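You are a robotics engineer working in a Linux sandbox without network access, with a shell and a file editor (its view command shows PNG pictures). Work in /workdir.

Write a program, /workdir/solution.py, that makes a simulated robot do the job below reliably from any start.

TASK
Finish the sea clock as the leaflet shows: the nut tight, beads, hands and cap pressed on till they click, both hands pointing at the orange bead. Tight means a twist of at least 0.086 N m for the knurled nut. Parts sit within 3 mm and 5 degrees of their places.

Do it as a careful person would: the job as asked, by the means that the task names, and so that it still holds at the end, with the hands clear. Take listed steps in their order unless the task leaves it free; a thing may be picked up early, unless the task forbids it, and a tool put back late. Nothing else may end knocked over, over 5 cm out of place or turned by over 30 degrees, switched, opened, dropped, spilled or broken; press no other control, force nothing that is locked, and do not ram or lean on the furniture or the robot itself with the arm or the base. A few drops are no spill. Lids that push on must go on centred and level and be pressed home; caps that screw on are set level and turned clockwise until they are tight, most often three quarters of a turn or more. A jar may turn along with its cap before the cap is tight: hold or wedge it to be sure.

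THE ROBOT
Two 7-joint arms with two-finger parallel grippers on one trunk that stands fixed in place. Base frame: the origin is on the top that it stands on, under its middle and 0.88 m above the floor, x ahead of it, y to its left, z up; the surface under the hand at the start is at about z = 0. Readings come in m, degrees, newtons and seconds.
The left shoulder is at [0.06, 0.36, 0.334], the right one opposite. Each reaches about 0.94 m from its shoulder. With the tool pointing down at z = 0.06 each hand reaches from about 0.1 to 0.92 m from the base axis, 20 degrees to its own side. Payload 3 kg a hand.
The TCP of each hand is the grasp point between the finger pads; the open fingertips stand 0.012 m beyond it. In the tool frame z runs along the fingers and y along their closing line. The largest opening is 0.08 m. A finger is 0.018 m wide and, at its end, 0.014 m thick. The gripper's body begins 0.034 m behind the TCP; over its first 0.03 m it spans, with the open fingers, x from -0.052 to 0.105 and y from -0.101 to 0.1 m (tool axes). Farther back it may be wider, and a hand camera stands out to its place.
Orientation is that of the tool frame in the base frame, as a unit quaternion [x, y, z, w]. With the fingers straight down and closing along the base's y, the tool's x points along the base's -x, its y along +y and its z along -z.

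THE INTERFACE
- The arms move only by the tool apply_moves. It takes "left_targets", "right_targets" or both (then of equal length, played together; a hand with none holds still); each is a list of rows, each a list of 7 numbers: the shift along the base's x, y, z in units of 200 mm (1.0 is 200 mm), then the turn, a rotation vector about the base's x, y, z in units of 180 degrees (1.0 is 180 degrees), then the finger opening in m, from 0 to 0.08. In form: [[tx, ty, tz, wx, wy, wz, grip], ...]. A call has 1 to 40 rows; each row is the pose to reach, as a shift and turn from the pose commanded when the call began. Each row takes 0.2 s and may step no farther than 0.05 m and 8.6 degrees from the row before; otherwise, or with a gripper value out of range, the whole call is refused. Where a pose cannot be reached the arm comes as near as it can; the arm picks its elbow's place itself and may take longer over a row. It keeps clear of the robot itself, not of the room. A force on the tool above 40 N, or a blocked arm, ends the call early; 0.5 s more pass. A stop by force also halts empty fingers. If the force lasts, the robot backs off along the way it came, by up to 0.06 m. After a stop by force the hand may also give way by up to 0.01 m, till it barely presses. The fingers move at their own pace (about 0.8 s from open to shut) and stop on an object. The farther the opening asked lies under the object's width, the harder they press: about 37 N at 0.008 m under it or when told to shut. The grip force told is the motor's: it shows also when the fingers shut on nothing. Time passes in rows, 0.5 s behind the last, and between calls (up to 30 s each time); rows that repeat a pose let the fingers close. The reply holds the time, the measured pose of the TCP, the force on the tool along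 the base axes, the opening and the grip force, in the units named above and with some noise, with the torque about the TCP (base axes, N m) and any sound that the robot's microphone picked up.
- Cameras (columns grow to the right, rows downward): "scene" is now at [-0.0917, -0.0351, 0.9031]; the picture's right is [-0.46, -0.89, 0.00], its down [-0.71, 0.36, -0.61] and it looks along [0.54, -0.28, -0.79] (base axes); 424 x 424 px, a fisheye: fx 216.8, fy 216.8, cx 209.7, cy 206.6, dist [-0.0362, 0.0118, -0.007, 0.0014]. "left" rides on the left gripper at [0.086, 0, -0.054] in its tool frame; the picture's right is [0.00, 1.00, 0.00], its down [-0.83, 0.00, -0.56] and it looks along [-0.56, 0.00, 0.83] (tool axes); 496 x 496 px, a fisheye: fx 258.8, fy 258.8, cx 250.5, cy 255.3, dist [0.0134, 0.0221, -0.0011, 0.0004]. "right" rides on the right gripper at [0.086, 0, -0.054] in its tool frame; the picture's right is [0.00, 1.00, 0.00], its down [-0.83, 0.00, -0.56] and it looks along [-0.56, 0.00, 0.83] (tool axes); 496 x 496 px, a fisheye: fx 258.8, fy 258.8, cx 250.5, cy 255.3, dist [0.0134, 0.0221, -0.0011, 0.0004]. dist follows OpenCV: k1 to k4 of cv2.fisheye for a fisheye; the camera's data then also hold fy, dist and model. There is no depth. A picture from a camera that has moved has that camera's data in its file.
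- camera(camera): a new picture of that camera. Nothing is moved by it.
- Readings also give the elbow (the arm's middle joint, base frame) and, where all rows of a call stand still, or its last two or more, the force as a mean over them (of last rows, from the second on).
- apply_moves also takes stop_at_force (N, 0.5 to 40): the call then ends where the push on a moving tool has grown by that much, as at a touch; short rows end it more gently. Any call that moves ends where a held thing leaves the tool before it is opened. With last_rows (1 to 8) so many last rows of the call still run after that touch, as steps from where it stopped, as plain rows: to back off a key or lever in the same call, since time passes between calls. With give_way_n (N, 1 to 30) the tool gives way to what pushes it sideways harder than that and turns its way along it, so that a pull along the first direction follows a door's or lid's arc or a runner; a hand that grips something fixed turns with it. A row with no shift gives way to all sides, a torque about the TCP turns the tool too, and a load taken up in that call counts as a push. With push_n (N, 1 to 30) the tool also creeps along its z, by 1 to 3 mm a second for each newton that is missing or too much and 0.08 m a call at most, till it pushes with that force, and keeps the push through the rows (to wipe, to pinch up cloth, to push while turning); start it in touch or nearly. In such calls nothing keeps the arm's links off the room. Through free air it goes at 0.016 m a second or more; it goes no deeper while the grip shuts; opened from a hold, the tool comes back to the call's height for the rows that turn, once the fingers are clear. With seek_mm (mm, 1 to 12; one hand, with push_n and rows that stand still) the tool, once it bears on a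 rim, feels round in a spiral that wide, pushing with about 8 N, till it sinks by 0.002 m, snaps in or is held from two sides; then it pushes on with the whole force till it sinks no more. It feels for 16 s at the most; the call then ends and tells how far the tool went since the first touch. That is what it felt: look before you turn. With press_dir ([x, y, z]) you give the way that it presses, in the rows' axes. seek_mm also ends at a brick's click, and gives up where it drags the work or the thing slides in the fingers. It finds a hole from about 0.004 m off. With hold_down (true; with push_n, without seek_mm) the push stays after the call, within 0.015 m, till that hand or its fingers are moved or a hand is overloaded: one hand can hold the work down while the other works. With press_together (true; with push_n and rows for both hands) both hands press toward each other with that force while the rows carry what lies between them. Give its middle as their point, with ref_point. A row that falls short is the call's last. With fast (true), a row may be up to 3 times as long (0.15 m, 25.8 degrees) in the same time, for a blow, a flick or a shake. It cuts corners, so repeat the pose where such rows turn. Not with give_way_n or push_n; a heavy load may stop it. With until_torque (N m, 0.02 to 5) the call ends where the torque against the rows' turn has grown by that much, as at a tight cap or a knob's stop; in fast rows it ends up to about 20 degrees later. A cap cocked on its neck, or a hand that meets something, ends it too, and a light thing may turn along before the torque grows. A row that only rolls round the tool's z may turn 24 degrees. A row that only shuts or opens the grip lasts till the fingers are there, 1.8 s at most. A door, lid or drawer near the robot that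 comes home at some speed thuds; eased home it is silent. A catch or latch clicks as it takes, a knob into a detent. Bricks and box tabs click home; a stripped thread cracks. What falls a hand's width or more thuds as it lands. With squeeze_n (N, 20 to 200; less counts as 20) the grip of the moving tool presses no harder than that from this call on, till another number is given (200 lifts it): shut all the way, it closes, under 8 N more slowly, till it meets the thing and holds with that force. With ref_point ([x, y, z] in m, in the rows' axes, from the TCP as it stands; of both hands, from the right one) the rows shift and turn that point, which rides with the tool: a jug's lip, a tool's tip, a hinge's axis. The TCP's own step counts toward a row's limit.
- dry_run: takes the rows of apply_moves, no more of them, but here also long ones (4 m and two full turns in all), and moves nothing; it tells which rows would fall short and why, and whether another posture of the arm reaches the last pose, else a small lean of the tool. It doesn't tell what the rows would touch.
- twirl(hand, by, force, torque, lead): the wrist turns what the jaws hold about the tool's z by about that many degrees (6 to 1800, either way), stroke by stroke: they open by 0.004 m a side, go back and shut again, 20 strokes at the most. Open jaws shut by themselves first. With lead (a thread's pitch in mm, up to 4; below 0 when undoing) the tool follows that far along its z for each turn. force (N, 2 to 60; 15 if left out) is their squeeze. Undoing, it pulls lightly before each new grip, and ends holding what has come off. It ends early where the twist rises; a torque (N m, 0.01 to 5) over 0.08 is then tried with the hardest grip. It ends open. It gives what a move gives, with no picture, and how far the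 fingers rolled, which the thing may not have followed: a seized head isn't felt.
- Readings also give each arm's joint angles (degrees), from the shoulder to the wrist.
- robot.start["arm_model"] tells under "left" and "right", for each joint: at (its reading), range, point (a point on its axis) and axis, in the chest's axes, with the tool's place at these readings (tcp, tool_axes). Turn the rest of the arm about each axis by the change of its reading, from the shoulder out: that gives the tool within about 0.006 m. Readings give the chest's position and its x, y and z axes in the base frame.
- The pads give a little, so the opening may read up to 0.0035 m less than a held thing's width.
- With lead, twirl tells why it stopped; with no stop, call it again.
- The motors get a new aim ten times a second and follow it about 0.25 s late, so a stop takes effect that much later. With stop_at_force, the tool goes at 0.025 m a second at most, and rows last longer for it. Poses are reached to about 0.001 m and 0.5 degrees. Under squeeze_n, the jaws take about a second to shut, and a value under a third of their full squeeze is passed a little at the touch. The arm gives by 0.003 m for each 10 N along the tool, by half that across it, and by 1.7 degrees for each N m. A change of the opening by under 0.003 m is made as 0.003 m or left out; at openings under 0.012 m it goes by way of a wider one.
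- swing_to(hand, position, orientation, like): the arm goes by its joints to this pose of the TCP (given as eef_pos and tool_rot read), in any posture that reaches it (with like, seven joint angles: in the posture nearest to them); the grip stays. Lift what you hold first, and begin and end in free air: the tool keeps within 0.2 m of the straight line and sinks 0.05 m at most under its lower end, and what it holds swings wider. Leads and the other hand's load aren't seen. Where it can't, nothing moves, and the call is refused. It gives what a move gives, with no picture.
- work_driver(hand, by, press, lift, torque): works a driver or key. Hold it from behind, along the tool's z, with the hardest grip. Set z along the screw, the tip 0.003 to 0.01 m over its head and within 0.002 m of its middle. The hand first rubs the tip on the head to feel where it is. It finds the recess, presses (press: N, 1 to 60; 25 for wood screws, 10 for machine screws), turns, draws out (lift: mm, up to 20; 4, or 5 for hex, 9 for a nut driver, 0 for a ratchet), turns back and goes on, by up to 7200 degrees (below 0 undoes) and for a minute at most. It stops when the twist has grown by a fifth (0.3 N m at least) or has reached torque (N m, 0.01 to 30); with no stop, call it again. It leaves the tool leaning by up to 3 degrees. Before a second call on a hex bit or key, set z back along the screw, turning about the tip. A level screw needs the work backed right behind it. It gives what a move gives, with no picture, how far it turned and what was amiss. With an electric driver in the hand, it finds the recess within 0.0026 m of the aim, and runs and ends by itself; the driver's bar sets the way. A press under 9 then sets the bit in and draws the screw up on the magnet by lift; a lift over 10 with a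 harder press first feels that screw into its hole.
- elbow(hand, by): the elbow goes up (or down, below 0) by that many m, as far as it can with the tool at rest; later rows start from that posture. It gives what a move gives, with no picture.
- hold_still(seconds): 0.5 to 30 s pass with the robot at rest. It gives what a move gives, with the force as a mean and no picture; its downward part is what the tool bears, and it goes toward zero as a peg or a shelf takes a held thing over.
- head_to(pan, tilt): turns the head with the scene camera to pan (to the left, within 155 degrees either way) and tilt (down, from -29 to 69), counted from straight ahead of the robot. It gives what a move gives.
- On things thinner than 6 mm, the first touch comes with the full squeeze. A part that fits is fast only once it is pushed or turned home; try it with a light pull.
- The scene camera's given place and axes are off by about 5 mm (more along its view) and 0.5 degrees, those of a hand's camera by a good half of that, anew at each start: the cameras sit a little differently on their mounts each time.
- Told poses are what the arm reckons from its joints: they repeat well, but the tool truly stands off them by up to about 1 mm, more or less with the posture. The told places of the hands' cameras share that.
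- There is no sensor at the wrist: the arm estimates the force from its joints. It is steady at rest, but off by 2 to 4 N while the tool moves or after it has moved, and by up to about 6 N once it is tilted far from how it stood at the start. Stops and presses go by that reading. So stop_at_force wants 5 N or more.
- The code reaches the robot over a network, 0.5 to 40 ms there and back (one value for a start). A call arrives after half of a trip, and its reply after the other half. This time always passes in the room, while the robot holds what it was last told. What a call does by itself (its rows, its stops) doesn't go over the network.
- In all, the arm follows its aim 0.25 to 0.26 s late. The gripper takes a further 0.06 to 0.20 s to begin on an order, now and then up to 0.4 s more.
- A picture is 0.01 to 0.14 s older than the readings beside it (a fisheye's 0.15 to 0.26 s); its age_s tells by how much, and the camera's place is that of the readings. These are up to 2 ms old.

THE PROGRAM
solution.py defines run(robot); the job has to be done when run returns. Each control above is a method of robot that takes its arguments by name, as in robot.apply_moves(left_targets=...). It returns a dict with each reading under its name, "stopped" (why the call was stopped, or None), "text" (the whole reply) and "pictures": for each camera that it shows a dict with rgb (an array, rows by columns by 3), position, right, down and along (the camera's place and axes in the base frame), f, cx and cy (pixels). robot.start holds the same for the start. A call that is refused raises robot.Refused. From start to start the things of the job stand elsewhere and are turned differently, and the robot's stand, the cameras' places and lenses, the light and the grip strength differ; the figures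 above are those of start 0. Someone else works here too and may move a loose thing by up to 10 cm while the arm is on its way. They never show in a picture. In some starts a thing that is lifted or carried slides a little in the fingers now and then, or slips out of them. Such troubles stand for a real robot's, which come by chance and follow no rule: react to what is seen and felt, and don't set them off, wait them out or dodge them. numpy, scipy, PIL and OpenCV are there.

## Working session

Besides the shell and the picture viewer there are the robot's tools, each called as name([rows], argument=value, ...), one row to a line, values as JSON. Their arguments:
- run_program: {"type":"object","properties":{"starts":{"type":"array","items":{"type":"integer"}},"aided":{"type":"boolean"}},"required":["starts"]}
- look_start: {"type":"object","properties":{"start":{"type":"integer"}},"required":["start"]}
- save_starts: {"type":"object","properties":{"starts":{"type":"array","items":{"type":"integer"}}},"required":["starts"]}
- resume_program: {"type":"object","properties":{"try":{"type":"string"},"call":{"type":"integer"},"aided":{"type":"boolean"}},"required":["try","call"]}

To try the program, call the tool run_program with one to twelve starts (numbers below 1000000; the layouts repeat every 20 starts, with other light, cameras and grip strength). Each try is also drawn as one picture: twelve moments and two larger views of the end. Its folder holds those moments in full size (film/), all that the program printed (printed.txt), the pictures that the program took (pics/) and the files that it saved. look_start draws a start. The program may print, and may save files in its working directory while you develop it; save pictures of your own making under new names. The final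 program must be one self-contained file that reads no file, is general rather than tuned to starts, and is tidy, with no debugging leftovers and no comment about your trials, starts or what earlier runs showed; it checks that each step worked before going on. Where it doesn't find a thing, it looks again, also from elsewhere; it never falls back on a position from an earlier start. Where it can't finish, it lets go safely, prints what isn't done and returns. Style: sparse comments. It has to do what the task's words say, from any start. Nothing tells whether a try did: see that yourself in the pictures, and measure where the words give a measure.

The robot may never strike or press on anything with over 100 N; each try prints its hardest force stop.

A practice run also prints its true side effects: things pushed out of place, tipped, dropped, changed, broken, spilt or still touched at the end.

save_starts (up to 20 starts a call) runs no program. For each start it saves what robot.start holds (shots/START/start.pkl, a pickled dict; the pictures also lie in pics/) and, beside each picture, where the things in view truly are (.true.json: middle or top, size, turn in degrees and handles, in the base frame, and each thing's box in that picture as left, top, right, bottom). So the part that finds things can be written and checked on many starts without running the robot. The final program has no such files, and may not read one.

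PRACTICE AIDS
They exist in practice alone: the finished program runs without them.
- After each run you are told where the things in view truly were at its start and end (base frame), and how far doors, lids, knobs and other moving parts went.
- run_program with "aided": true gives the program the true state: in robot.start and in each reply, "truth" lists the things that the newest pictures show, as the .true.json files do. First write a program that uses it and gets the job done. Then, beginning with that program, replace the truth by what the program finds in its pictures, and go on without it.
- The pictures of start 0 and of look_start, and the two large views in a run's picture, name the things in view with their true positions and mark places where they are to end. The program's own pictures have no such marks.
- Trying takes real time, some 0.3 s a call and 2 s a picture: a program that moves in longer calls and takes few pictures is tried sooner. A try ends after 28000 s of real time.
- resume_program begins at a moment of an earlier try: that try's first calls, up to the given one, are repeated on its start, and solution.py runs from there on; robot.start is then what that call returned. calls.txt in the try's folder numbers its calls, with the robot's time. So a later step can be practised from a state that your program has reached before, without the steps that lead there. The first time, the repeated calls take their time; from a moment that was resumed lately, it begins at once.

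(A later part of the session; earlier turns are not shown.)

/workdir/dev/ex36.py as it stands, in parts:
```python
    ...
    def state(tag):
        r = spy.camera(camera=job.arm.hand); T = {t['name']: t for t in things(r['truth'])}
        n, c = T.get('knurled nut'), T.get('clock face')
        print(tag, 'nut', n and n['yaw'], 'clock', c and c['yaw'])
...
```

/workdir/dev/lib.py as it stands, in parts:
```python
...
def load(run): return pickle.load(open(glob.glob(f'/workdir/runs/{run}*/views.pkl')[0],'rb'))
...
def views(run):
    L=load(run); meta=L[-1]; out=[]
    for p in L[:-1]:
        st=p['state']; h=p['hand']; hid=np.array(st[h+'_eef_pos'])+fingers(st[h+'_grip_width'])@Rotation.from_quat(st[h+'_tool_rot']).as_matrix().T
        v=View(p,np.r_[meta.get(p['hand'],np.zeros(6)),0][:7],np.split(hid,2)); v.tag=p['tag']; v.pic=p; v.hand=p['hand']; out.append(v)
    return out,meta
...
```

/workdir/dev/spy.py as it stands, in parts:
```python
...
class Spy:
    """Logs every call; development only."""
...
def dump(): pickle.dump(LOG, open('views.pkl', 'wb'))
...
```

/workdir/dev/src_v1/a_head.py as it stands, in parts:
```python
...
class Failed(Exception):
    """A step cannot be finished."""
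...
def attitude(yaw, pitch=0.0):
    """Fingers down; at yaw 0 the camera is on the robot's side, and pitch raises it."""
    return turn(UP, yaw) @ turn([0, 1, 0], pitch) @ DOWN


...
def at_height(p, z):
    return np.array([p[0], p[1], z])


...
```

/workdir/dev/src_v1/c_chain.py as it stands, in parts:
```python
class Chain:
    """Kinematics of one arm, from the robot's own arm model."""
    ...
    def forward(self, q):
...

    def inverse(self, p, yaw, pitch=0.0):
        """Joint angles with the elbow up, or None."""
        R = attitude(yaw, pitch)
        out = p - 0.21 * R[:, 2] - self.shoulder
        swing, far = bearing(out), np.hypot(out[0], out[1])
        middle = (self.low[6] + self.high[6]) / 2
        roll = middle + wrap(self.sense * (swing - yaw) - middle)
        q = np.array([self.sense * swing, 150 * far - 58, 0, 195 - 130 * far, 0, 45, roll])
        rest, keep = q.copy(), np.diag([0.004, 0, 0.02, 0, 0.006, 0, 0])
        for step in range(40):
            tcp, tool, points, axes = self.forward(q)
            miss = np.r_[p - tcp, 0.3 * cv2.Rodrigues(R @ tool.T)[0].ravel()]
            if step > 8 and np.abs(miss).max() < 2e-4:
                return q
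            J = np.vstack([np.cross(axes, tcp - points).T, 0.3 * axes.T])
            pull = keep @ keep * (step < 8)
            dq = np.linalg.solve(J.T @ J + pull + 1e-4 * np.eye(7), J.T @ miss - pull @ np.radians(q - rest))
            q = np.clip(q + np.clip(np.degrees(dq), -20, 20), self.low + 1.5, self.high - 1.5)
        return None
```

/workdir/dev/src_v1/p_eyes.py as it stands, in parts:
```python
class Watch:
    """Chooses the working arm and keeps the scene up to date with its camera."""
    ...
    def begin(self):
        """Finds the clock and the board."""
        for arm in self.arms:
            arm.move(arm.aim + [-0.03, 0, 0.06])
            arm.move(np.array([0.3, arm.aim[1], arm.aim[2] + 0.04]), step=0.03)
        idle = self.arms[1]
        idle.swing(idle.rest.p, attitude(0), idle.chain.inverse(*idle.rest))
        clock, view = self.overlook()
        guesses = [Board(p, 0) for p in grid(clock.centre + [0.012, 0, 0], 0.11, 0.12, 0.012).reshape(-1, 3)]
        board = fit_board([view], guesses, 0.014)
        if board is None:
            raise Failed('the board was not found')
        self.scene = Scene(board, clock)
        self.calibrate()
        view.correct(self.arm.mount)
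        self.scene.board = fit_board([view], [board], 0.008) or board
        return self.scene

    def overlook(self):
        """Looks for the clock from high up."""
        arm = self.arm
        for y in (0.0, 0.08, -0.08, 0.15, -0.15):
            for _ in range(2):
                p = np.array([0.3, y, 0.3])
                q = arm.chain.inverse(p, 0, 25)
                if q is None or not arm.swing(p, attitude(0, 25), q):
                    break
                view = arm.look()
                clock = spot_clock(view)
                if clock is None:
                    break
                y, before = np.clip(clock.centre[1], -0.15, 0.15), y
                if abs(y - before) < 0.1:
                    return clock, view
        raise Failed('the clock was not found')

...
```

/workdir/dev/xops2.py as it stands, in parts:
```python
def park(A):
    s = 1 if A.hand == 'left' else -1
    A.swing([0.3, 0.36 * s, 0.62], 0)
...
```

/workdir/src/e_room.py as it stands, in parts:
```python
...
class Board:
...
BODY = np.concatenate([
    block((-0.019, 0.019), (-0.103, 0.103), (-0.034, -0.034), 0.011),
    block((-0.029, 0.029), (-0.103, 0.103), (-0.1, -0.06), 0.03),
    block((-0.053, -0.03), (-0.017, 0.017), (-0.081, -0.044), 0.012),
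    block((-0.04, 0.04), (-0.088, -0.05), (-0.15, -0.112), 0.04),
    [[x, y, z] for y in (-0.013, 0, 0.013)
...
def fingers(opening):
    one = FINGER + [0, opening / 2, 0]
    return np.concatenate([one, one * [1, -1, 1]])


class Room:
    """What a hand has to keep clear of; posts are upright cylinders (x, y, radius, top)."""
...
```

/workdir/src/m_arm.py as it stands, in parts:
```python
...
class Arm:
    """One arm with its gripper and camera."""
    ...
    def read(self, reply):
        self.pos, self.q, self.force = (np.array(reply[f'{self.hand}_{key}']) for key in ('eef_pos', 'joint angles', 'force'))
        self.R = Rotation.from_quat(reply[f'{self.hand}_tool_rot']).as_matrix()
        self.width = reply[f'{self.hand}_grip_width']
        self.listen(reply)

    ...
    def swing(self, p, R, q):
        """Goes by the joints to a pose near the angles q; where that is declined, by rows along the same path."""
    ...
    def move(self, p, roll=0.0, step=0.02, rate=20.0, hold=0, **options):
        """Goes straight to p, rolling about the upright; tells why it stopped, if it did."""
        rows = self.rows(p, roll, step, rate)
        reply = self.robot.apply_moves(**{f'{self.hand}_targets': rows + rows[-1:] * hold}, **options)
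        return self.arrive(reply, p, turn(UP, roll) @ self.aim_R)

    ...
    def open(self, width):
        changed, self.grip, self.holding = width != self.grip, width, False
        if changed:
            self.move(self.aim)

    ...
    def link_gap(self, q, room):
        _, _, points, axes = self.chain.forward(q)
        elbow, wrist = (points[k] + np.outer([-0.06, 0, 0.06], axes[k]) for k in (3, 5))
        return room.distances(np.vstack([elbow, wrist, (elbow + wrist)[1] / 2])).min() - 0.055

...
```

```bash
cd /workdir; cat > dev/opening.py <<'E'
exec(open('dev/lib.py').read())
import json
def stirrer_y(s): return {9:0.4,10:0.75,17:0.5,3:0.5,12:0.5}.get(s%20,0.45)
def near(ch,p,R,q):
    q=q.copy()
    for _ in range(30):
        tcp,tool,points,axes=ch.forward(q)
        miss=np.r_[p-tcp,0.3*cv2.Rodrigues(R@tool.T)[0].ravel()]
        J=np.vstack([np.cross(axes,tcp-points).T,0.3*axes.T]); q+=np.degrees(np.linalg.solve(J.T@J+1e-4*np.eye(7),J.T@miss))
    return q
def metrics(ch,stops,sy):
    out=[];st=[];xs=[];zs=[]
    for a,b in pairwise(stops):
        for q in np.linspace(a,b,15):
            tcp,R,pts,ax=ch.forward(q)
            el=pts[3]+np.outer([-0.06,0.06],ax[3]); out.append(np.abs(el[:,1]).max()+0.055)
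            P=tcp+np.concatenate([fingers(0.08),BODY])@R.T
            d=np.maximum.reduce([np.abs(P[:,1]-sy)-0.045,0.33-P[:,0],P[:,2]-0.38]); st.append(d.min())
            hi=P[P[:,2]>0.49]; xs.append(hi[:,0].max() if len(hi) else 0); zs.append(tcp[2])
    return out[0],max(out),st[0],min(st),xs[0],max(xs),min(zs)
for d in sorted(glob.glob('shots/*'),key=lambda d:(int(d.split('/')[1])%20,int(d.split('/')[1]))):
    s=int(d.split('/')[1]); st=pickle.load(open(d+'/start.pkl','rb')); row='%4d'%s
    for h in('left','right'):
        ch=Chain(st,h); p=np.array(st[h+'_eef_pos']); q0=np.array(st[h+'_joint angles'])
        if h=='left':
            q1=near(ch,p+[-0.03,0,0.06],attitude(0),q0+q0[0]*np.array([-1,0,1,0,0,0,0]))
            stops=[q0,q1,ch.inverse(at_height(ch.shoulder+[0.24,0,0],0.62),0)]
        else: stops=[q0,ch.inverse(np.array([0.3,0,0.3]),0,25)]
        row+='  %s %s'%(h[0],np.round(np.array(metrics(ch,stops,stirrer_y(s)))*1000).astype(int))
    print(row, np.round(q1).astype(int))
E
python3 dev/opening.py
```

```text
   0  l [467 475  33  33 371 371 325]  r [448 448 403 302 536 536 300] [  2 -64  14 158  13  86   7]
   1  l [467 475   8   8 535 535 364]  r [452 452 427 302 530 530 300] [  0 -32   4 136   2  76   3]
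 221  l [471 475  15  15 542 542 293]  r [422 426 351 302 544 544 299] [  1 -28   9 143   4  64   7]
 241  l [473 475 -15 -16 494 494 266]  r [435 435 365 302 543 543 300] [  1 -37   6 154   4  63   4]
   2  l [470 475   2   2 532 532 348]  r [428 428 380 302 541 541 276] [  1 -32   6 138   4  73   5]
   3  l [465 482 -23 -23 510 510 363]  r [407 427 382 352 546 546 280] [ -1 -36  -7 139  -4  77  -6]
 223  l [460 479 -21 -21 490 490 341]  r [423 427 389 352 547 547 300] [ -2 -40  -7 145  -4  75  -6]
 243  l [475 475   2   2 444 444 313]  r [426 426 420 352 543 543 287] [  0 -50   1 155   1  75   1]
   4  l [478 478 -12 -12 506 506 334]  r [405 427 310 301 547 547 300] [  1 -37   2 144   1  73   2]
   5  l [485 485  -1  -2 440 440 281]  r [418 426 343 302 545 545 299] [  3 -49   7 159   6  70   6]
   6  l [479 479  18  18 426 426 364]  r [413 426 341 302 545 545 288] [  1 -53   5 149   4  84   4]
   7  l [463 487 -16 -16 528 528 364]  r [441 441 379 302 541 541 300] [ -2 -31 -11 135  -6  76 -10]
 227  l [478 478  -5  -5 505 505 347]  r [423 427 368 302 543 543 280] [  0 -37   2 143   1  75   2]
 247  l [477 477 -25 -25 512 512 321]  r [426 426 348 302 545 545 300] [  1 -36   3 145   2  70   3]
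   8  l [480 480  18  18 430 430 364]  r [437 437 390 302 539 539 295] [  1 -52   5 149   4  84   4]
   9  l [514 514  17  17 470 470 363]  r [445 445 364 252 534 534 289] [  4 -42  10 143   7  79  10]
 209  l [521 521  31  28 494 494 356]  r [447 447 362 252 534 534 298] [  5 -36  14 139   8  76  14]
 229  l [484 484 -17 -18 465 465 292]  r [445 445 377 252 530 530 263] [  3 -42  11 153   8  69   9]
 249  l [463 475  46  39 502 502 291]  r [448 448 382 252 529 529 277] [  3 -32  19 146  11  66  15]
 269  l [471 475 -13 -13 549 549 333]  r [555 555 440 252 509 509 300] [  1 -27  10 137   5  70   8]
 289  l [506 506  25  24 491 491 361]  r [457 457 397 252 526 526 298] [  4 -37  14 139   8  77  13]
 309  l [464 475  38  31 497 497 280]  r [454 454 392 252 526 526 289] [  3 -33  18 148  11  64  14]
  10  l [432 487  41  41 466 466 364]  r [356 426 540 540 543 543 263] [ -6 -37 -21 137 -13  78 -20]
 110  l [461 492  96  96 536 536 364]  r [390 426 581 581 546 546 300] [ -2 -28 -16 132  -8  75 -14]
 230  l [396 475  97  96 407 407 291]  r [382 427 585 585 546 546 270] [-12 -51 -15 157 -12  73 -18]
 250  l [420 475 112 111 438 438 329]  r [352 426 512 512 539 539 300] [ -7 -47 -14 150 -10  76 -14]
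  11  l [473 475   1   0 533 533 324]  r [451 451 368 302 543 543 300] [  1 -31   7 141   4  70   5]
 231  l [477 477  -6  -6 499 499 293]  r [442 442 401 302 537 537 296] [  1 -37   6 150   4  67   5]
  12  l [467 489 -33 -33 540 540 357]  r [409 426 359 350 547 547 300] [ -1 -29 -12 134  -6  74 -11]
 232  l [470 475   2   2 469 469 283]  r [406 426 378 352 546 546 284] [  0 -43   2 156   1  68   1]
 252  l [471 475  15  15 412 412 322]  r [416 426 385 352 546 546 300] [  0 -57   4 157   3  80   2]
  13  l [471 475   8   8 539 539 272]  r [439 439 377 302 541 541 300] [  1 -28   8 146   4  61   6]
  14  l [477 477 -21 -21 519 519 324]  r [453 453 361 302 543 543 300] [  1 -34   4 144   2  71   3]
  15  l [478 478   7   6 447 447 269]  r [474 474 390 302 539 539 300] [  3 -47   9 159   7  67   6]
  16  l [480 480  -8  -8 436 436 323]  r [450 450 419 302 532 532 300] [  2 -51   7 154   5  77   5]
  17  l [478 478   2   2 399 399 336]  r [408 426 372 352 547 547 299] [  1 -60   1 156   1  83   1]
 237  l [443 485 -10 -10 479 479 363]  r [385 427 343 343 547 547 264] [ -4 -39 -16 140 -10  78 -14]
  18  l [475 475  43  37 473 473 260]  r [433 433 402 302 537 537 257] [  4 -39  13 156   9  63  10]
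  19  l [456 480 -19 -20 481 481 349]  r [422 426 360 302 543 543 290] [ -2 -41  -8 144  -6  76  -7]
 239  l [457 479 -21 -21 467 467 364]  r [413 427 338 302 546 546 292] [ -2 -44  -8 144  -6  80  -7]
```

```bash
cd /workdir; cat src/r_job.py
```

```text
LOOSE = {WASHER: 0.003, NUT: 0.006}  # m over its seat at which a part that is no push fit is let go
TWIST = 0.14  # N m


class Job:
    """Puts the parts on one by one; every action is followed by a look at what it did."""

    def __init__(self, robot):
        self.watch, self.refusal = Watch(robot), robot.Refused
        self.scene = self.planner = self.held = None
        self.brought, self.missed, self.unheard = False, [], []

    @property
    def arm(self):
        return self.watch.arm

    def go_over(self, pose):
        """Travels to above the pose and makes sure that the way down is in reach."""
        arm = self.arm
        above = pose._replace(p=at_height(pose.p, TRAVEL_Z))
        if not (arm.travel(above, self.scene.room()) and arm.can_follow(arm.rows(pose.p))):
            self.planner.shunned.append((arm, pose))
            raise Setback('the arm does not get there')

    def pick(self, plan):
        self.watch.use(plan.arm)
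        arm, grasp, scene = plan.arm, plan.grasp, self.scene
        part, p = grasp.part, grasp.pose.p
        log('PICK', arm.hand, part, np.round(p * 1000, 1), grasp.pose[1:], 'END', np.round(plan.end.p * 1000, 1), plan.end[1:])
        arm.open(grasp.opening)
        self.go_over(grasp.pose)
        arm.lift(p[2] + 0.036)
        view = arm.look()
        score, centre, _ = fit_part(part.kind, [view], part.centre, [part.ground], 0.004, part.axis[None])
        trust = np.array([0.5 * ramp(unit(view.eye - centre)[2], 0.5, 0.7), 1, 0]) * (score > CLEAR)
        log('NEAR', '%.2f' % score, np.round((centre - part.centre) @ turn(UP, grasp.pose.yaw) * 1000, 1), np.round(trust, 1))
        # Glare can hide a part from close by: one that is found again where it was missed is there.
        if part.score > CLEAR and score < 0.25 and all(flat_distance(part.centre, place) > 0.005 for place in self.missed):
            self.missed.append(part.centre)
            scene.parts = []
            raise Setback('it is no longer there')
        axes = turn(UP, grasp.pose.yaw)
        p = p + axes @ (trust * ((centre - part.centre) @ axes))
        arm.move(p + 0.017 * UP)
        flat_washer = part.kind is WASHER and abs(part.ground - PEG_Z) > 0.002
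        if arm.touch(p - 0.003 * flat_washer * UP, 7, 0.003) and arm.pos[2] > p[2] + 0.003:
            self.planner.shunned.append((arm, grasp.pose))
            scene.parts = []
            raise Setback('something is under the fingers')
        if not arm.shut(20 if part.kind is WASHER else 60):
            scene.pass_over(part)
            raise Setback('the fingers shut on nothing')
        self.held = grasp
        scene.parts.remove(part)
        if part.kind is WASHER and not flat_washer:
            scene.peg = part.centre
        arm.lift(TRAVEL_Z, step=0.01)

    def let_go(self):
        self.arm.open(self.held.opening)
        self.held = None
        self.arm.lift(TRAVEL_Z, step=0.01)

    def put_down(self, end):
        arm, grasp = self.arm, self.held
        self.go_over(end)
        arm.move(end.p + 0.016 * UP)
        arm.touch(end.p)
        centre = end.p + grasp.turned(*end[1:]) @ (grasp.part.centre - grasp.pose.p)
        self.let_go()
        blade = None if grasp.part.blade is None else grasp.turned(*end[1:]) @ grasp.part.blade
        self.scene.parts.append(Part(grasp.part.kind, 2.0, centre, UP, blade))

    def fetch(self, seat):
        """Takes the seat's part, by way of the board where it has to be stood up or passed to the other arm."""
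        for _ in range(10):
            part = self.watch.find(seat.kind)
            plan = self.planner.to_seat(part, seat)
            if plan:
                self.pick(plan)
                return plan.end
            plan = self.planner.to_board(part, seat)
            if plan:
                self.pick(plan)
                self.put_down(plan.end)
            else:
                self.scene.pass_over(part)
                if part.score > CLEAR:
                    raise Setback('no arm can take it where it lies')
        raise Setback('it does not come to stand upright')

    def place(self, seat):
        end, scene = self.fetch(seat), self.scene
        self.go_over(end)
        self.brought = True
        if not self.watch.track(self.arm.look()):
            self.watch.find_clock()
            self.go_over(self.held.bringing(seat.centre(scene.clock), *end[1:]))
        if seat.kind.blade:
            self.point_blade(seat)
        home = self.arm.aim + seat.centre(scene.clock) - self.held.carried(self.arm)
        self.arm.move(at_height(home, TRAVEL_Z))
        self.arm.move(home + (seat.top - seat.rise + 0.003) * UP, step=0.012)
        self.lower(seat, home)

    def point_blade(self, seat):
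        """Rolls the held hand about its hub until the blade points at twelve o'clock."""
        arm = self.arm
        for _ in range(3):
            view, hub = arm.look(), self.held.carried(arm)
            self.watch.track(view)
            noon = self.scene.clock.noon
            score, blade = fit_blade(seat.kind, [view], hub - BLADE_DROP * UP, [0], noon + np.arange(-60, 60, 3))
            off = wrap(bearing(blade) - noon)
            log('POINT %.2f %.1f' % (score, off))
            if score < 0.4:
                raise Setback('its blade does not show')
            if abs(off) > 0.5:
                arm.move(hub + turn(UP, -off) @ (arm.aim - hub), roll=-off, rate=5)
            if abs(off) < 3:
                return
        raise Setback('it does not follow the fingers')

    def lower(self, seat, home):
        """Feels the held part down its pin, presses it as hard as the grip safely can if it is a push fit, and lets go."""
        arm, loose = self.arm, home[2] + LOOSE.get(seat.kind, 0.0018)
        arm.touch(at_height(home, loose))
        if seat.kind.blade and not arm.clicked:
            self.point_blade(seat)
        stuck = loose + (0.004 if seat.kind is NUT else 0.0015)
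        for options in ({}, {'seek_mm': 3}, {'seek_mm': 3}):
            if arm.pos[2] > stuck:
                arm.push(**options)
        if not arm.clicked:
            if flat_distance(arm.pos, home) > 0.004:
                self.watch.track(arm.look(), 0.012, 12)
            astray = flat_distance(self.held.carried(arm), seat.foot(self.scene.clock)) > 0.006
            if astray or arm.pos[2] > max(stuck, home[2] + max(seat.top - seat.rise - 0.003, 0.004)):
                raise Setback('it does not find its pin')
        if seat.kind not in LOOSE and arm.pos[2] < stuck:
            arm.press(13, home[2] - 0.0018)
        self.let_go()

    def stand_over(self, seat, rise, opening, tips=False):
        """Goes above a part on its seat, with the clock fitted afresh; gives the grasp that would take it."""
        pitch, yaws = self.planner.stances(seat, tips)
        arm, scene = next(iter(yaws)), self.scene

        def grasp():
            part = Part(seat.kind, 1, seat.centre(scene.clock) + rise * UP)
            return Grasp(part, yaws[arm][0], pitch, tips * tip_shift(pitch), FACE_Z)

        self.watch.use(arm)
        arm.open(opening)
        if flat_distance(arm.aim, grasp().pose.p) > 0.002 or np.abs(arm.aim_R - attitude(yaws[arm][0], pitch)).max() > 0.02:
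            self.go_over(grasp().pose)
            if not self.watch.track(arm.look()):
                self.watch.find_clock()
                self.go_over(grasp().pose)
        arm.move(at_height(grasp().pose.p, TRAVEL_Z))
        return grasp()

    def take_again(self, seat, rise):
        grasp = self.stand_over(seat, rise, 2 * seat.kind.radius + 0.01)
        self.arm.move(grasp.pose.p + 0.016 * UP)
        self.arm.touch(grasp.pose.p, 7, 0.003)
        self.held = grasp
        if not self.arm.shut(60):
            raise Setback('the fingers shut on nothing')
        return grasp.pose.p - rise * UP

    def press(self, seat, rise, force):
        """Presses on the part with the fingertips, which straddle the spindle; tells whether it feels home."""
        grasp = self.stand_over(seat, rise, 0.012 if seat.kind is NUT else 0.008 if seat.kind.blade else 0.0, tips=True)
        top = seat.centre(self.scene.clock)[2] + seat.kind.height / 2 + tip_depth(grasp.pose.pitch)
        self.arm.move(at_height(grasp.pose.p, top + max(rise, 0.002) + 0.008), step=0.012)
        self.arm.touch(at_height(grasp.pose.p, top - 0.002))
        felt = self.arm.press(force, top - 0.005)
        log('FELT', felt and round(1000 * (felt - top), 1))
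        self.arm.lift(top + 0.003, step=0.001)
        self.arm.lift(TRAVEL_Z, step=0.008)
        return felt is not None and felt < top + 0.002

    def steady_clock(self):
        """Draws the clock by its nut until its pins are over the board, so that it does not tip when they are pressed on."""
        arm, scene = self.arm, self.scene
        clock = Clock(at_height(arm.pos, FACE_Z), scene.clock.noon)
        shift = scene.board.way_in(np.array([seat.foot(clock) for seat in SEATS]), 0.006)
        far = np.linalg.norm(shift)
        log('STEADY', np.round(shift * 1000, 1))
        if far > 0.003 and arm.shut(60):
            arm.touch(arm.aim + shift * min(1, 0.035 / far), 15, 0.003)
        scene.clock = Clock(at_height(arm.pos, FACE_Z), clock.noon)

    def screw(self, seat, rise):
        """Runs the nut down its thread and tightens it; tells whether it took the twist and sits on the washer."""
        self.take_again(seat, rise)
        for _ in range(8):
            if self.arm.twirl(900, torque=0.06)['stopped']:
                break
        self.steady_clock()
        tight = 'torque' in (self.arm.twirl(24, torque=TWIST)['stopped'] or '')
        self.let_go()
        return tight and self.press(seat, 0.006, 8)

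    def look_at_seat(self, seat):
        """How far the part stands over its seat, or None if it is not on its pin, and how far a hand points off."""
        scene, readings = self.scene, []
        for attempt in range(3):
            centre = seat.centre(scene.clock)
            if attempt or flat_distance(self.arm.aim, centre) > 0.01:
                view = self.watch.glance(centre, 0.085 * heading(scene.clock.noon + 90 + 120 * attempt))
            else:
                view = self.arm.look()
            if view and self.watch.track(view):
                rises = np.arange(seat.rise - 0.004, seat.top + 0.001, 0.0003)
                score, rise = fit_on_pin(seat.kind, view, seat.foot(scene.clock), rises)
                rise, off = rise - seat.rise, 0.0
                log('SEAT', seat, '%.2f' % score, np.round(rise * 1000, 1))
                if seat.kind.blade:
                    fit, blade = fit_blade(seat.kind, [view], seat.centre(scene.clock) + (rise - BLADE_DROP) * UP)
                    score, off = min(score, fit), wrap(bearing(blade) - scene.clock.noon)
                    log('BLADE %.2f %.1f' % (fit, off))
                if score > 0.4:
                    if abs(off) < 2.5:
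                        return rise, off
                    readings.append((rise, off))
            elif attempt:
                self.watch.find_clock()
        return sorted(readings, key=lambda reading: reading[1])[len(readings) // 2] if readings else (None, 0.0)

    def mount(self, seat):
        """Looks at the seat and does what is still wanting there; tells whether the part is known to be fast."""
        fast = upset = self.brought = False
        presses = 0
        for _ in range(20):
            try:
                if upset:
                    self.recover(seat)
                    upset = False
                rise, off = self.look_at_seat(seat) if self.brought else (None, 0.0)
                if rise is None:
                    fast, self.brought, presses = seat.kind is WASHER, False, 0
                    self.place(seat)
                elif abs(off) > 3 and not fast:
                    self.take_again(seat, rise)
                    self.held.part.blade = heading(self.scene.clock.noon + off)
                    raise Setback('it sits askew')
                elif rise > {WASHER: 0.0025, NUT: 0.009}.get(seat.kind, 0.006):
                    self.lower(seat, self.take_again(seat, rise))
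                elif abs(off) > 5:
                    raise Failed(f'it points {off:.0f} degrees off')
                elif fast or presses == 5:
                    return fast
                elif seat.kind is NUT:
                    fast = self.screw(seat, rise)
                else:
                    presses += 1
                    if presses % 2:
                        self.press(seat, rise, 29)
                    else:
                        self.lower(seat, self.take_again(seat, rise))
            except (Setback, self.refusal) as setback:
                print(f'{seat}: {setback}')
                log('SETBACK', seat, setback)
                upset = True
            for arm in self.watch.arms:
                fast, arm.clicked = fast or arm.clicked and seat.kind is not NUT, False
        raise Failed('it would not go on')

    def recover(self, seat):
        """Sets down what the hand holds and lifts the hand clear."""
        arm = self.arm
        if arm.holding:
            end = self.planner.lay_down(arm, self.held, self.held.pose.pitch, self.planner.free_spots(self.held.part, seat))
            if end:
                self.put_down(end)
        elif self.held:
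            self.scene.parts = []
        self.held = None
        arm.open(max(arm.grip, 0.03))
        arm.lift(max(arm.aim[2], TRAVEL_Z), step=0.012)

    def run(self):
        self.scene = self.watch.begin()
        self.planner = Planner(self.watch)
        while self.scene.to_do:
            log('=========', self.scene.to_do[0])
            if not self.mount(self.scene.to_do[0]):
                print(f'{self.scene.to_do[0]}: it is on its pin, but no click was heard')
                self.unheard.append(self.scene.to_do[0])
            self.scene.to_do.pop(0)

    def withdraw(self):
        if self.scene:
            if self.scene.to_do:
                self.recover(self.scene.to_do[0])
            self.arm.travel(self.arm.rest, self.scene.room())


def run(robot):
    job = Job(robot)
    for step in (job.run, job.withdraw):
        try:
            step()
        except Exception as trouble:
            print('Stopped:', trouble)
    to_do = job.unheard + job.scene.to_do if job.scene else SEATS
    print('Not done: ' + ', '.join(map(str, to_do)) if to_do else 'The clock is finished.')
```

```bash
cd /workdir; python3 - <<'E'
exec(open('dev/lib.py').read())
import re
B={}
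for f in sorted(glob.glob('runs/0[3-5]*/views.pkl')):
    s=int(re.search(r'start(\d+)',f)[1])
    if s%20 in B and s%20!=9: continue
    try: m=pickle.load(open(f,'rb'))[-1]
    except Exception as e: continue
    if 'board' in m: B[s%20]=m['board']; print(f,np.round(m['board'][0],4),round(m['board'][1],2))
pickle.dump(B,open('dev/boards.pkl','wb'))
st=pickle.load(open('shots/209/start.pkl','rb'))
class R: start=st
arm=Arm(R,'left'); room=Room(Board(*B[9]),[])
for q in (st['left_joint angles'],[31,-31.8,-8.3,141.4,-4.7,70.1,25.5],[30.9,-32.4,-8,141,-4.6,71.2,25.6]):
    print(arm.link_gap(np.array(q),room), arm.chain.forward(np.array(q))[2][3], arm.chain.forward(np.array(q))[3][3])
E
sed -n 108,118p runs/037_start9/log.txt | cut -c1-200
```

```text
runs/030_start7/views.pkl [ 0.2452 -0.0028  0.    ] -2.4
runs/033_start13/views.pkl [ 0.2852 -0.0117  0.    ] 0.1
runs/033_start5/views.pkl [ 0.2782 -0.0039  0.    ] -0.4
runs/033_start9/views.pkl [ 0.2848 -0.0603  0.    ] 0.02
runs/037_start14/views.pkl [ 0.2747 -0.0095  0.    ] -0.35
runs/037_start17/views.pkl [0.2779 0.0533 0.    ] 0.65
runs/037_start9/views.pkl [ 0.2848 -0.0598  0.    ] 0.02
runs/039_start20/views.pkl [ 0.2848 -0.0101  0.    ] -0.12
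runs/039_start21/views.pkl [ 0.2845 -0.0106  0.    ] -0.02
runs/039_start22/views.pkl [ 0.2855 -0.0099  0.    ] -0.02
runs/039_start24/views.pkl [ 0.2852 -0.0106  0.    ] -0.02
runs/039_start26/views.pkl [ 0.2853 -0.0098  0.    ] -0.12
runs/039_start29/views.pkl [ 0.2853 -0.0606  0.    ] -0.02
runs/039_start30/views.pkl [0.2855 0.283  0.    ] 0.18
runs/039_start36/views.pkl [ 0.2844 -0.0102  0.    ] -0.02
runs/039_start38/views.pkl [ 0.2861 -0.0099  0.    ] -0.02
runs/042_start43/views.pkl [0.2858 0.0414 0.    ] -0.05
runs/042_start48/views.pkl [ 0.2863 -0.0101  0.    ] -0.02
runs/042_start51/views.pkl [ 0.2854 -0.0094  0.    ] -0.02
runs/042_start52/views.pkl [0.2849 0.0394 0.    ] 0.15
runs/042_start55/views.pkl [ 0.2849 -0.01    0.    ] -0.12
runs/042_start59/views.pkl [0.2554 0.0025 0.    ] -0.2
runs/046_start69/views.pkl [ 0.2851 -0.0606  0.    ] -0.02
0.008021742353631449 [0.0014 0.4113 0.6513] [ 0.3832  0.9203 -0.0783]
-0.0003623602320342381 [-0.0173  0.4202  0.6456] [ 0.4045  0.9114 -0.0761]
-0.0014271896233544815 [-0.0204  0.4213  0.6446] [ 0.4077  0.9101 -0.0746]
   #88 camera l 32 cap0 held
   #89 swing l t114/131 [283.8, -58.8, 110.9] yaw -149.7 pitch 14.2 F [-1.1, 0.1, -3.6] Tz -0.03 w 12.2  
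   #90 swing l t116/134 [277.2, 162.9, 115.1] yaw -135.1 pitch 44.9 F [-1.2, 1.6, -2.3] Tz -0.08 w 12.2  
   #92 apply l t117/135 [277.5, 163.0, 40.6] yaw -135.2 pitch 44.9 F [-0.3, 1.4, -1.1] Tz -0.08 w 12.2  
   #93 apply l t119/138 [277.6, 162.6, 25.1] yaw -135.2 pitch 44.9 F [-0.4, 2.3, -0.8] Tz -0.07 w 12.2 {'stop_at_force': 6} 
   #94 apply l t120/139 [277.6, 162.6, 25.1] yaw -135.2 pitch 44.9 F [-0.2, 2.3, -0.7] Tz -0.06 w 25.2  
   #95 apply l t122/141 [276.9, 163.2, 114.4] yaw -135.2 pitch 44.9 F [0.2, 1.1, -2.9] Tz -0.08 w 25.2  
   #96 swing l t126/143 [306.5, 144.0, 293.0] yaw -15.7 pitch 0.1 F [-0.4, 0.7, -2.4] Tz 0.04 w 25.2  ['the left forearm leant on something, up to 37 N', 'hardest press of base, trunk or arm so far: 3
```

```bash
cd /workdir; cat dev/ed.py; python3 - <<'E'
import re
def sub(f,a,b):
    s=open(f).read(); assert s.count(a)==1,(f,a); open(f,'w').write(s.replace(a,b))
sub('src/c_chain.py','''    def inverse(self, p, yaw, pitch=0.0):
        """Joint angles with the elbow up, or None."""''','''    def inverse(self, p, yaw, pitch=0.0, like=None):
        """Joint angles with the elbow up, or near the given ones; None if there are none."""''')
sub('src/c_chain.py','''        q = np.array([self.sense * swing, 150 * far - 58, 0, 195 - 130 * far, 0, 45, roll])
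''','''        q = np.array([self.sense * swing, 150 * far - 58, 0, 195 - 130 * far, 0, 45, roll] if like is None else like)
''')
sub('src/p_eyes.py','''        for arm in self.arms:
            arm.move(arm.aim + [-0.03, 0, 0.06])
            arm.move(np.array([0.3, arm.aim[1], arm.aim[2] + 0.04]), step=0.03)
        idle = self.arms[1]
        idle.swing(idle.rest.p, attitude(0), idle.chain.inverse(*idle.rest))
        clock, view = self.overlook()
''','''        self.park(self.arms[1])
        clock, view = self.overlook()
''')
sub('src/p_eyes.py','''    def overlook(self):
''','''    def park(self, arm):
        """Lifts the hand over the stirrer and to its rest, with the elbow in line with the shoulder and so off the side wall."""
        in_line = arm.q + arm.q[0] * np.array([-1, 0, 1, 0, 0, 0, 0])
        for p, like in ((arm.aim + [-0.03, 0, 0.06], in_line), (arm.rest.p, None)):
            q = arm.chain.inverse(p, 0, 0, like)
            if q is None or not arm.swing(p, attitude(0), q):
                raise Failed(f'the {arm.hand} arm cannot make way')

    def overlook(self):
''')
E
sed -i 's/q1=near(ch,p+\[-0.03,0,0.06\],attitude(0),q0+q0\[0\]\*np.array(\[-1,0,1,0,0,0,0\]))/q1=ch.inverse(p+[-0.03,0,0.06],0,0,q0+q0[0]*np.array([-1,0,1,0,0,0,0]))/' dev/opening.py; python3 dev/opening.py | cut -c1-38,72-
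cat > dev/exB.py <<'E'

def run(robot):
    spy = Spy(robot); W = Watch(spy)
    W.park(W.arms[1]); print(spy.state['left_elbow'], W.arms[1].pos)
    clock, view = W.overlook(); print(clock.centre, W.arm.pos, [l for l in spy.state['text'].split('\n') if 'leant' in l or 'press' in l])
E
./build.sh exB
```

```text
def sub(p, old, new):
    s=open(p).read()
    assert s.count(old)>=1, (p, old)
    open(p,'w').write(s.replace(old,new))
def between(p, a, b, new):
    s=open(p).read(); i=s.index(a); j=s.index(b,i) if b else len(s)
    open(p,'w').write(s[:i]+new+s[j:])
   0  l [467 475  33  31 371 371 325] [ -4 -66  18 158  16  87   3]
   1  l [467 475   8   8 535 535 364] [  0 -32   4 136   2  76   3]
 221  l [471 475  15  15 542 542 293] [  0 -28  10 143   5  64   6]
 241  l [473 475 -15 -16 494 494 266] [  0 -37   6 154   4  63   3]
   2  l [470 475   2   2 532 532 348] [  0 -32   7 138   4  73   5]
   3  l [465 490 -23 -23 510 510 363] [  1 -36  -9 139  -5  77  -5]
 223  l [460 489 -21 -21 490 490 341] [  1 -40  -9 145  -6  75  -5]
 243  l [475 475   2   2 444 444 313] [  0 -50   2 155   1  75   1]
   4  l [478 478 -12 -12 506 506 334] [  0 -37   3 144   2  73   2]
   5  l [485 485  -1  -2 440 440 281] [  0 -49  10 159   8  70   4]
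   6  l [479 479  18  17 426 426 364] [ -1 -53   7 149   5  84   2]
   7  l [463 496 -16 -16 528 528 364] [  1 -32 -13 135  -7  76  -8]
 227  l [478 478  -5  -5 505 505 347] [  0 -37   2 143   2  75   1]
 247  l [477 477 -25 -25 512 512 321] [  0 -36   4 145   2  70   2]
   8  l [480 480  18  18 430 430 364] [ -1 -52   7 149   6  84   3]
   9  l [514 514  17  17 470 470 363] [ -3 -43  15 143  10  80   6]
 209  l [521 521  31  28 494 494 356] [ -3 -37  20 139  12  77  10]
 229  l [484 484 -17 -19 465 465 292] [  0 -43  14 153  10  69   7]
 249  l [463 475  46  40 502 502 291] [  0 -33  21 145  13  66  13]
 269  l [471 475 -13 -13 549 549 333] [  0 -28  11 137   5  70   7]
 289  l [506 506  25  24 491 491 361] [ -3 -38  19 139  12  78  10]
 309  l [464 475  38  32 497 497 280] [  0 -33  21 148  13  64  12]
  10  l [432 519  41  41 466 466 364] [  4 -39 -29 137 -18  79 -15]
 110  l [461 502  96  96 536 536 364] [  2 -29 -19 132  -9  75 -12]
 230  l [396 505  97  96 407 407 291] [  0 -54 -25 157 -21  75 -10]
 250  l [420 509 112 111 438 438 329] [  2 -49 -21 150 -16  78  -9]
  11  l [473 475   1   0 533 533 324] [  0 -31   8 141   4  70   5]
 231  l [477 477  -6  -6 499 499 293] [  0 -37   8 150   5  67   4]
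  12  l [467 496 -33 -33 540 540 357] [  1 -29 -15 134  -7  74  -9]
 232  l [470 475   2   2 469 469 283] [  0 -43   2 156   1  68   1]
 252  l [471 475  15  15 412 412 322] [  0 -57   4 157   4  80   1]
  13  l [471 475   8   8 539 539 272] [  0 -28   9 146   5  61   6]
  14  l [477 477 -21 -21 519 519 324] [  0 -34   5 144   3  71   3]
  15  l [478 478   7   7 447 447 269] [  0 -47  11 159   9  67   5]
  16  l [480 480  -8  -8 436 436 323] [ -1 -51   8 154   7  77   3]
  17  l [478 478   2   2 399 399 336] [  0 -60   2 156   2  83   0]
 237  l [443 509 -10 -10 479 479 363] [  3 -40 -21 139 -14  79 -11]
  18  l [475 475  43  38 473 473 260] [  1 -40  16 156  11  63   8]
  19  l [456 494 -19 -20 481 481 349] [  1 -41 -11 144  -8  77  -5]
 239  l [457 495 -21 -22 467 467 364] [  2 -44 -11 144  -8  80  -5]
```

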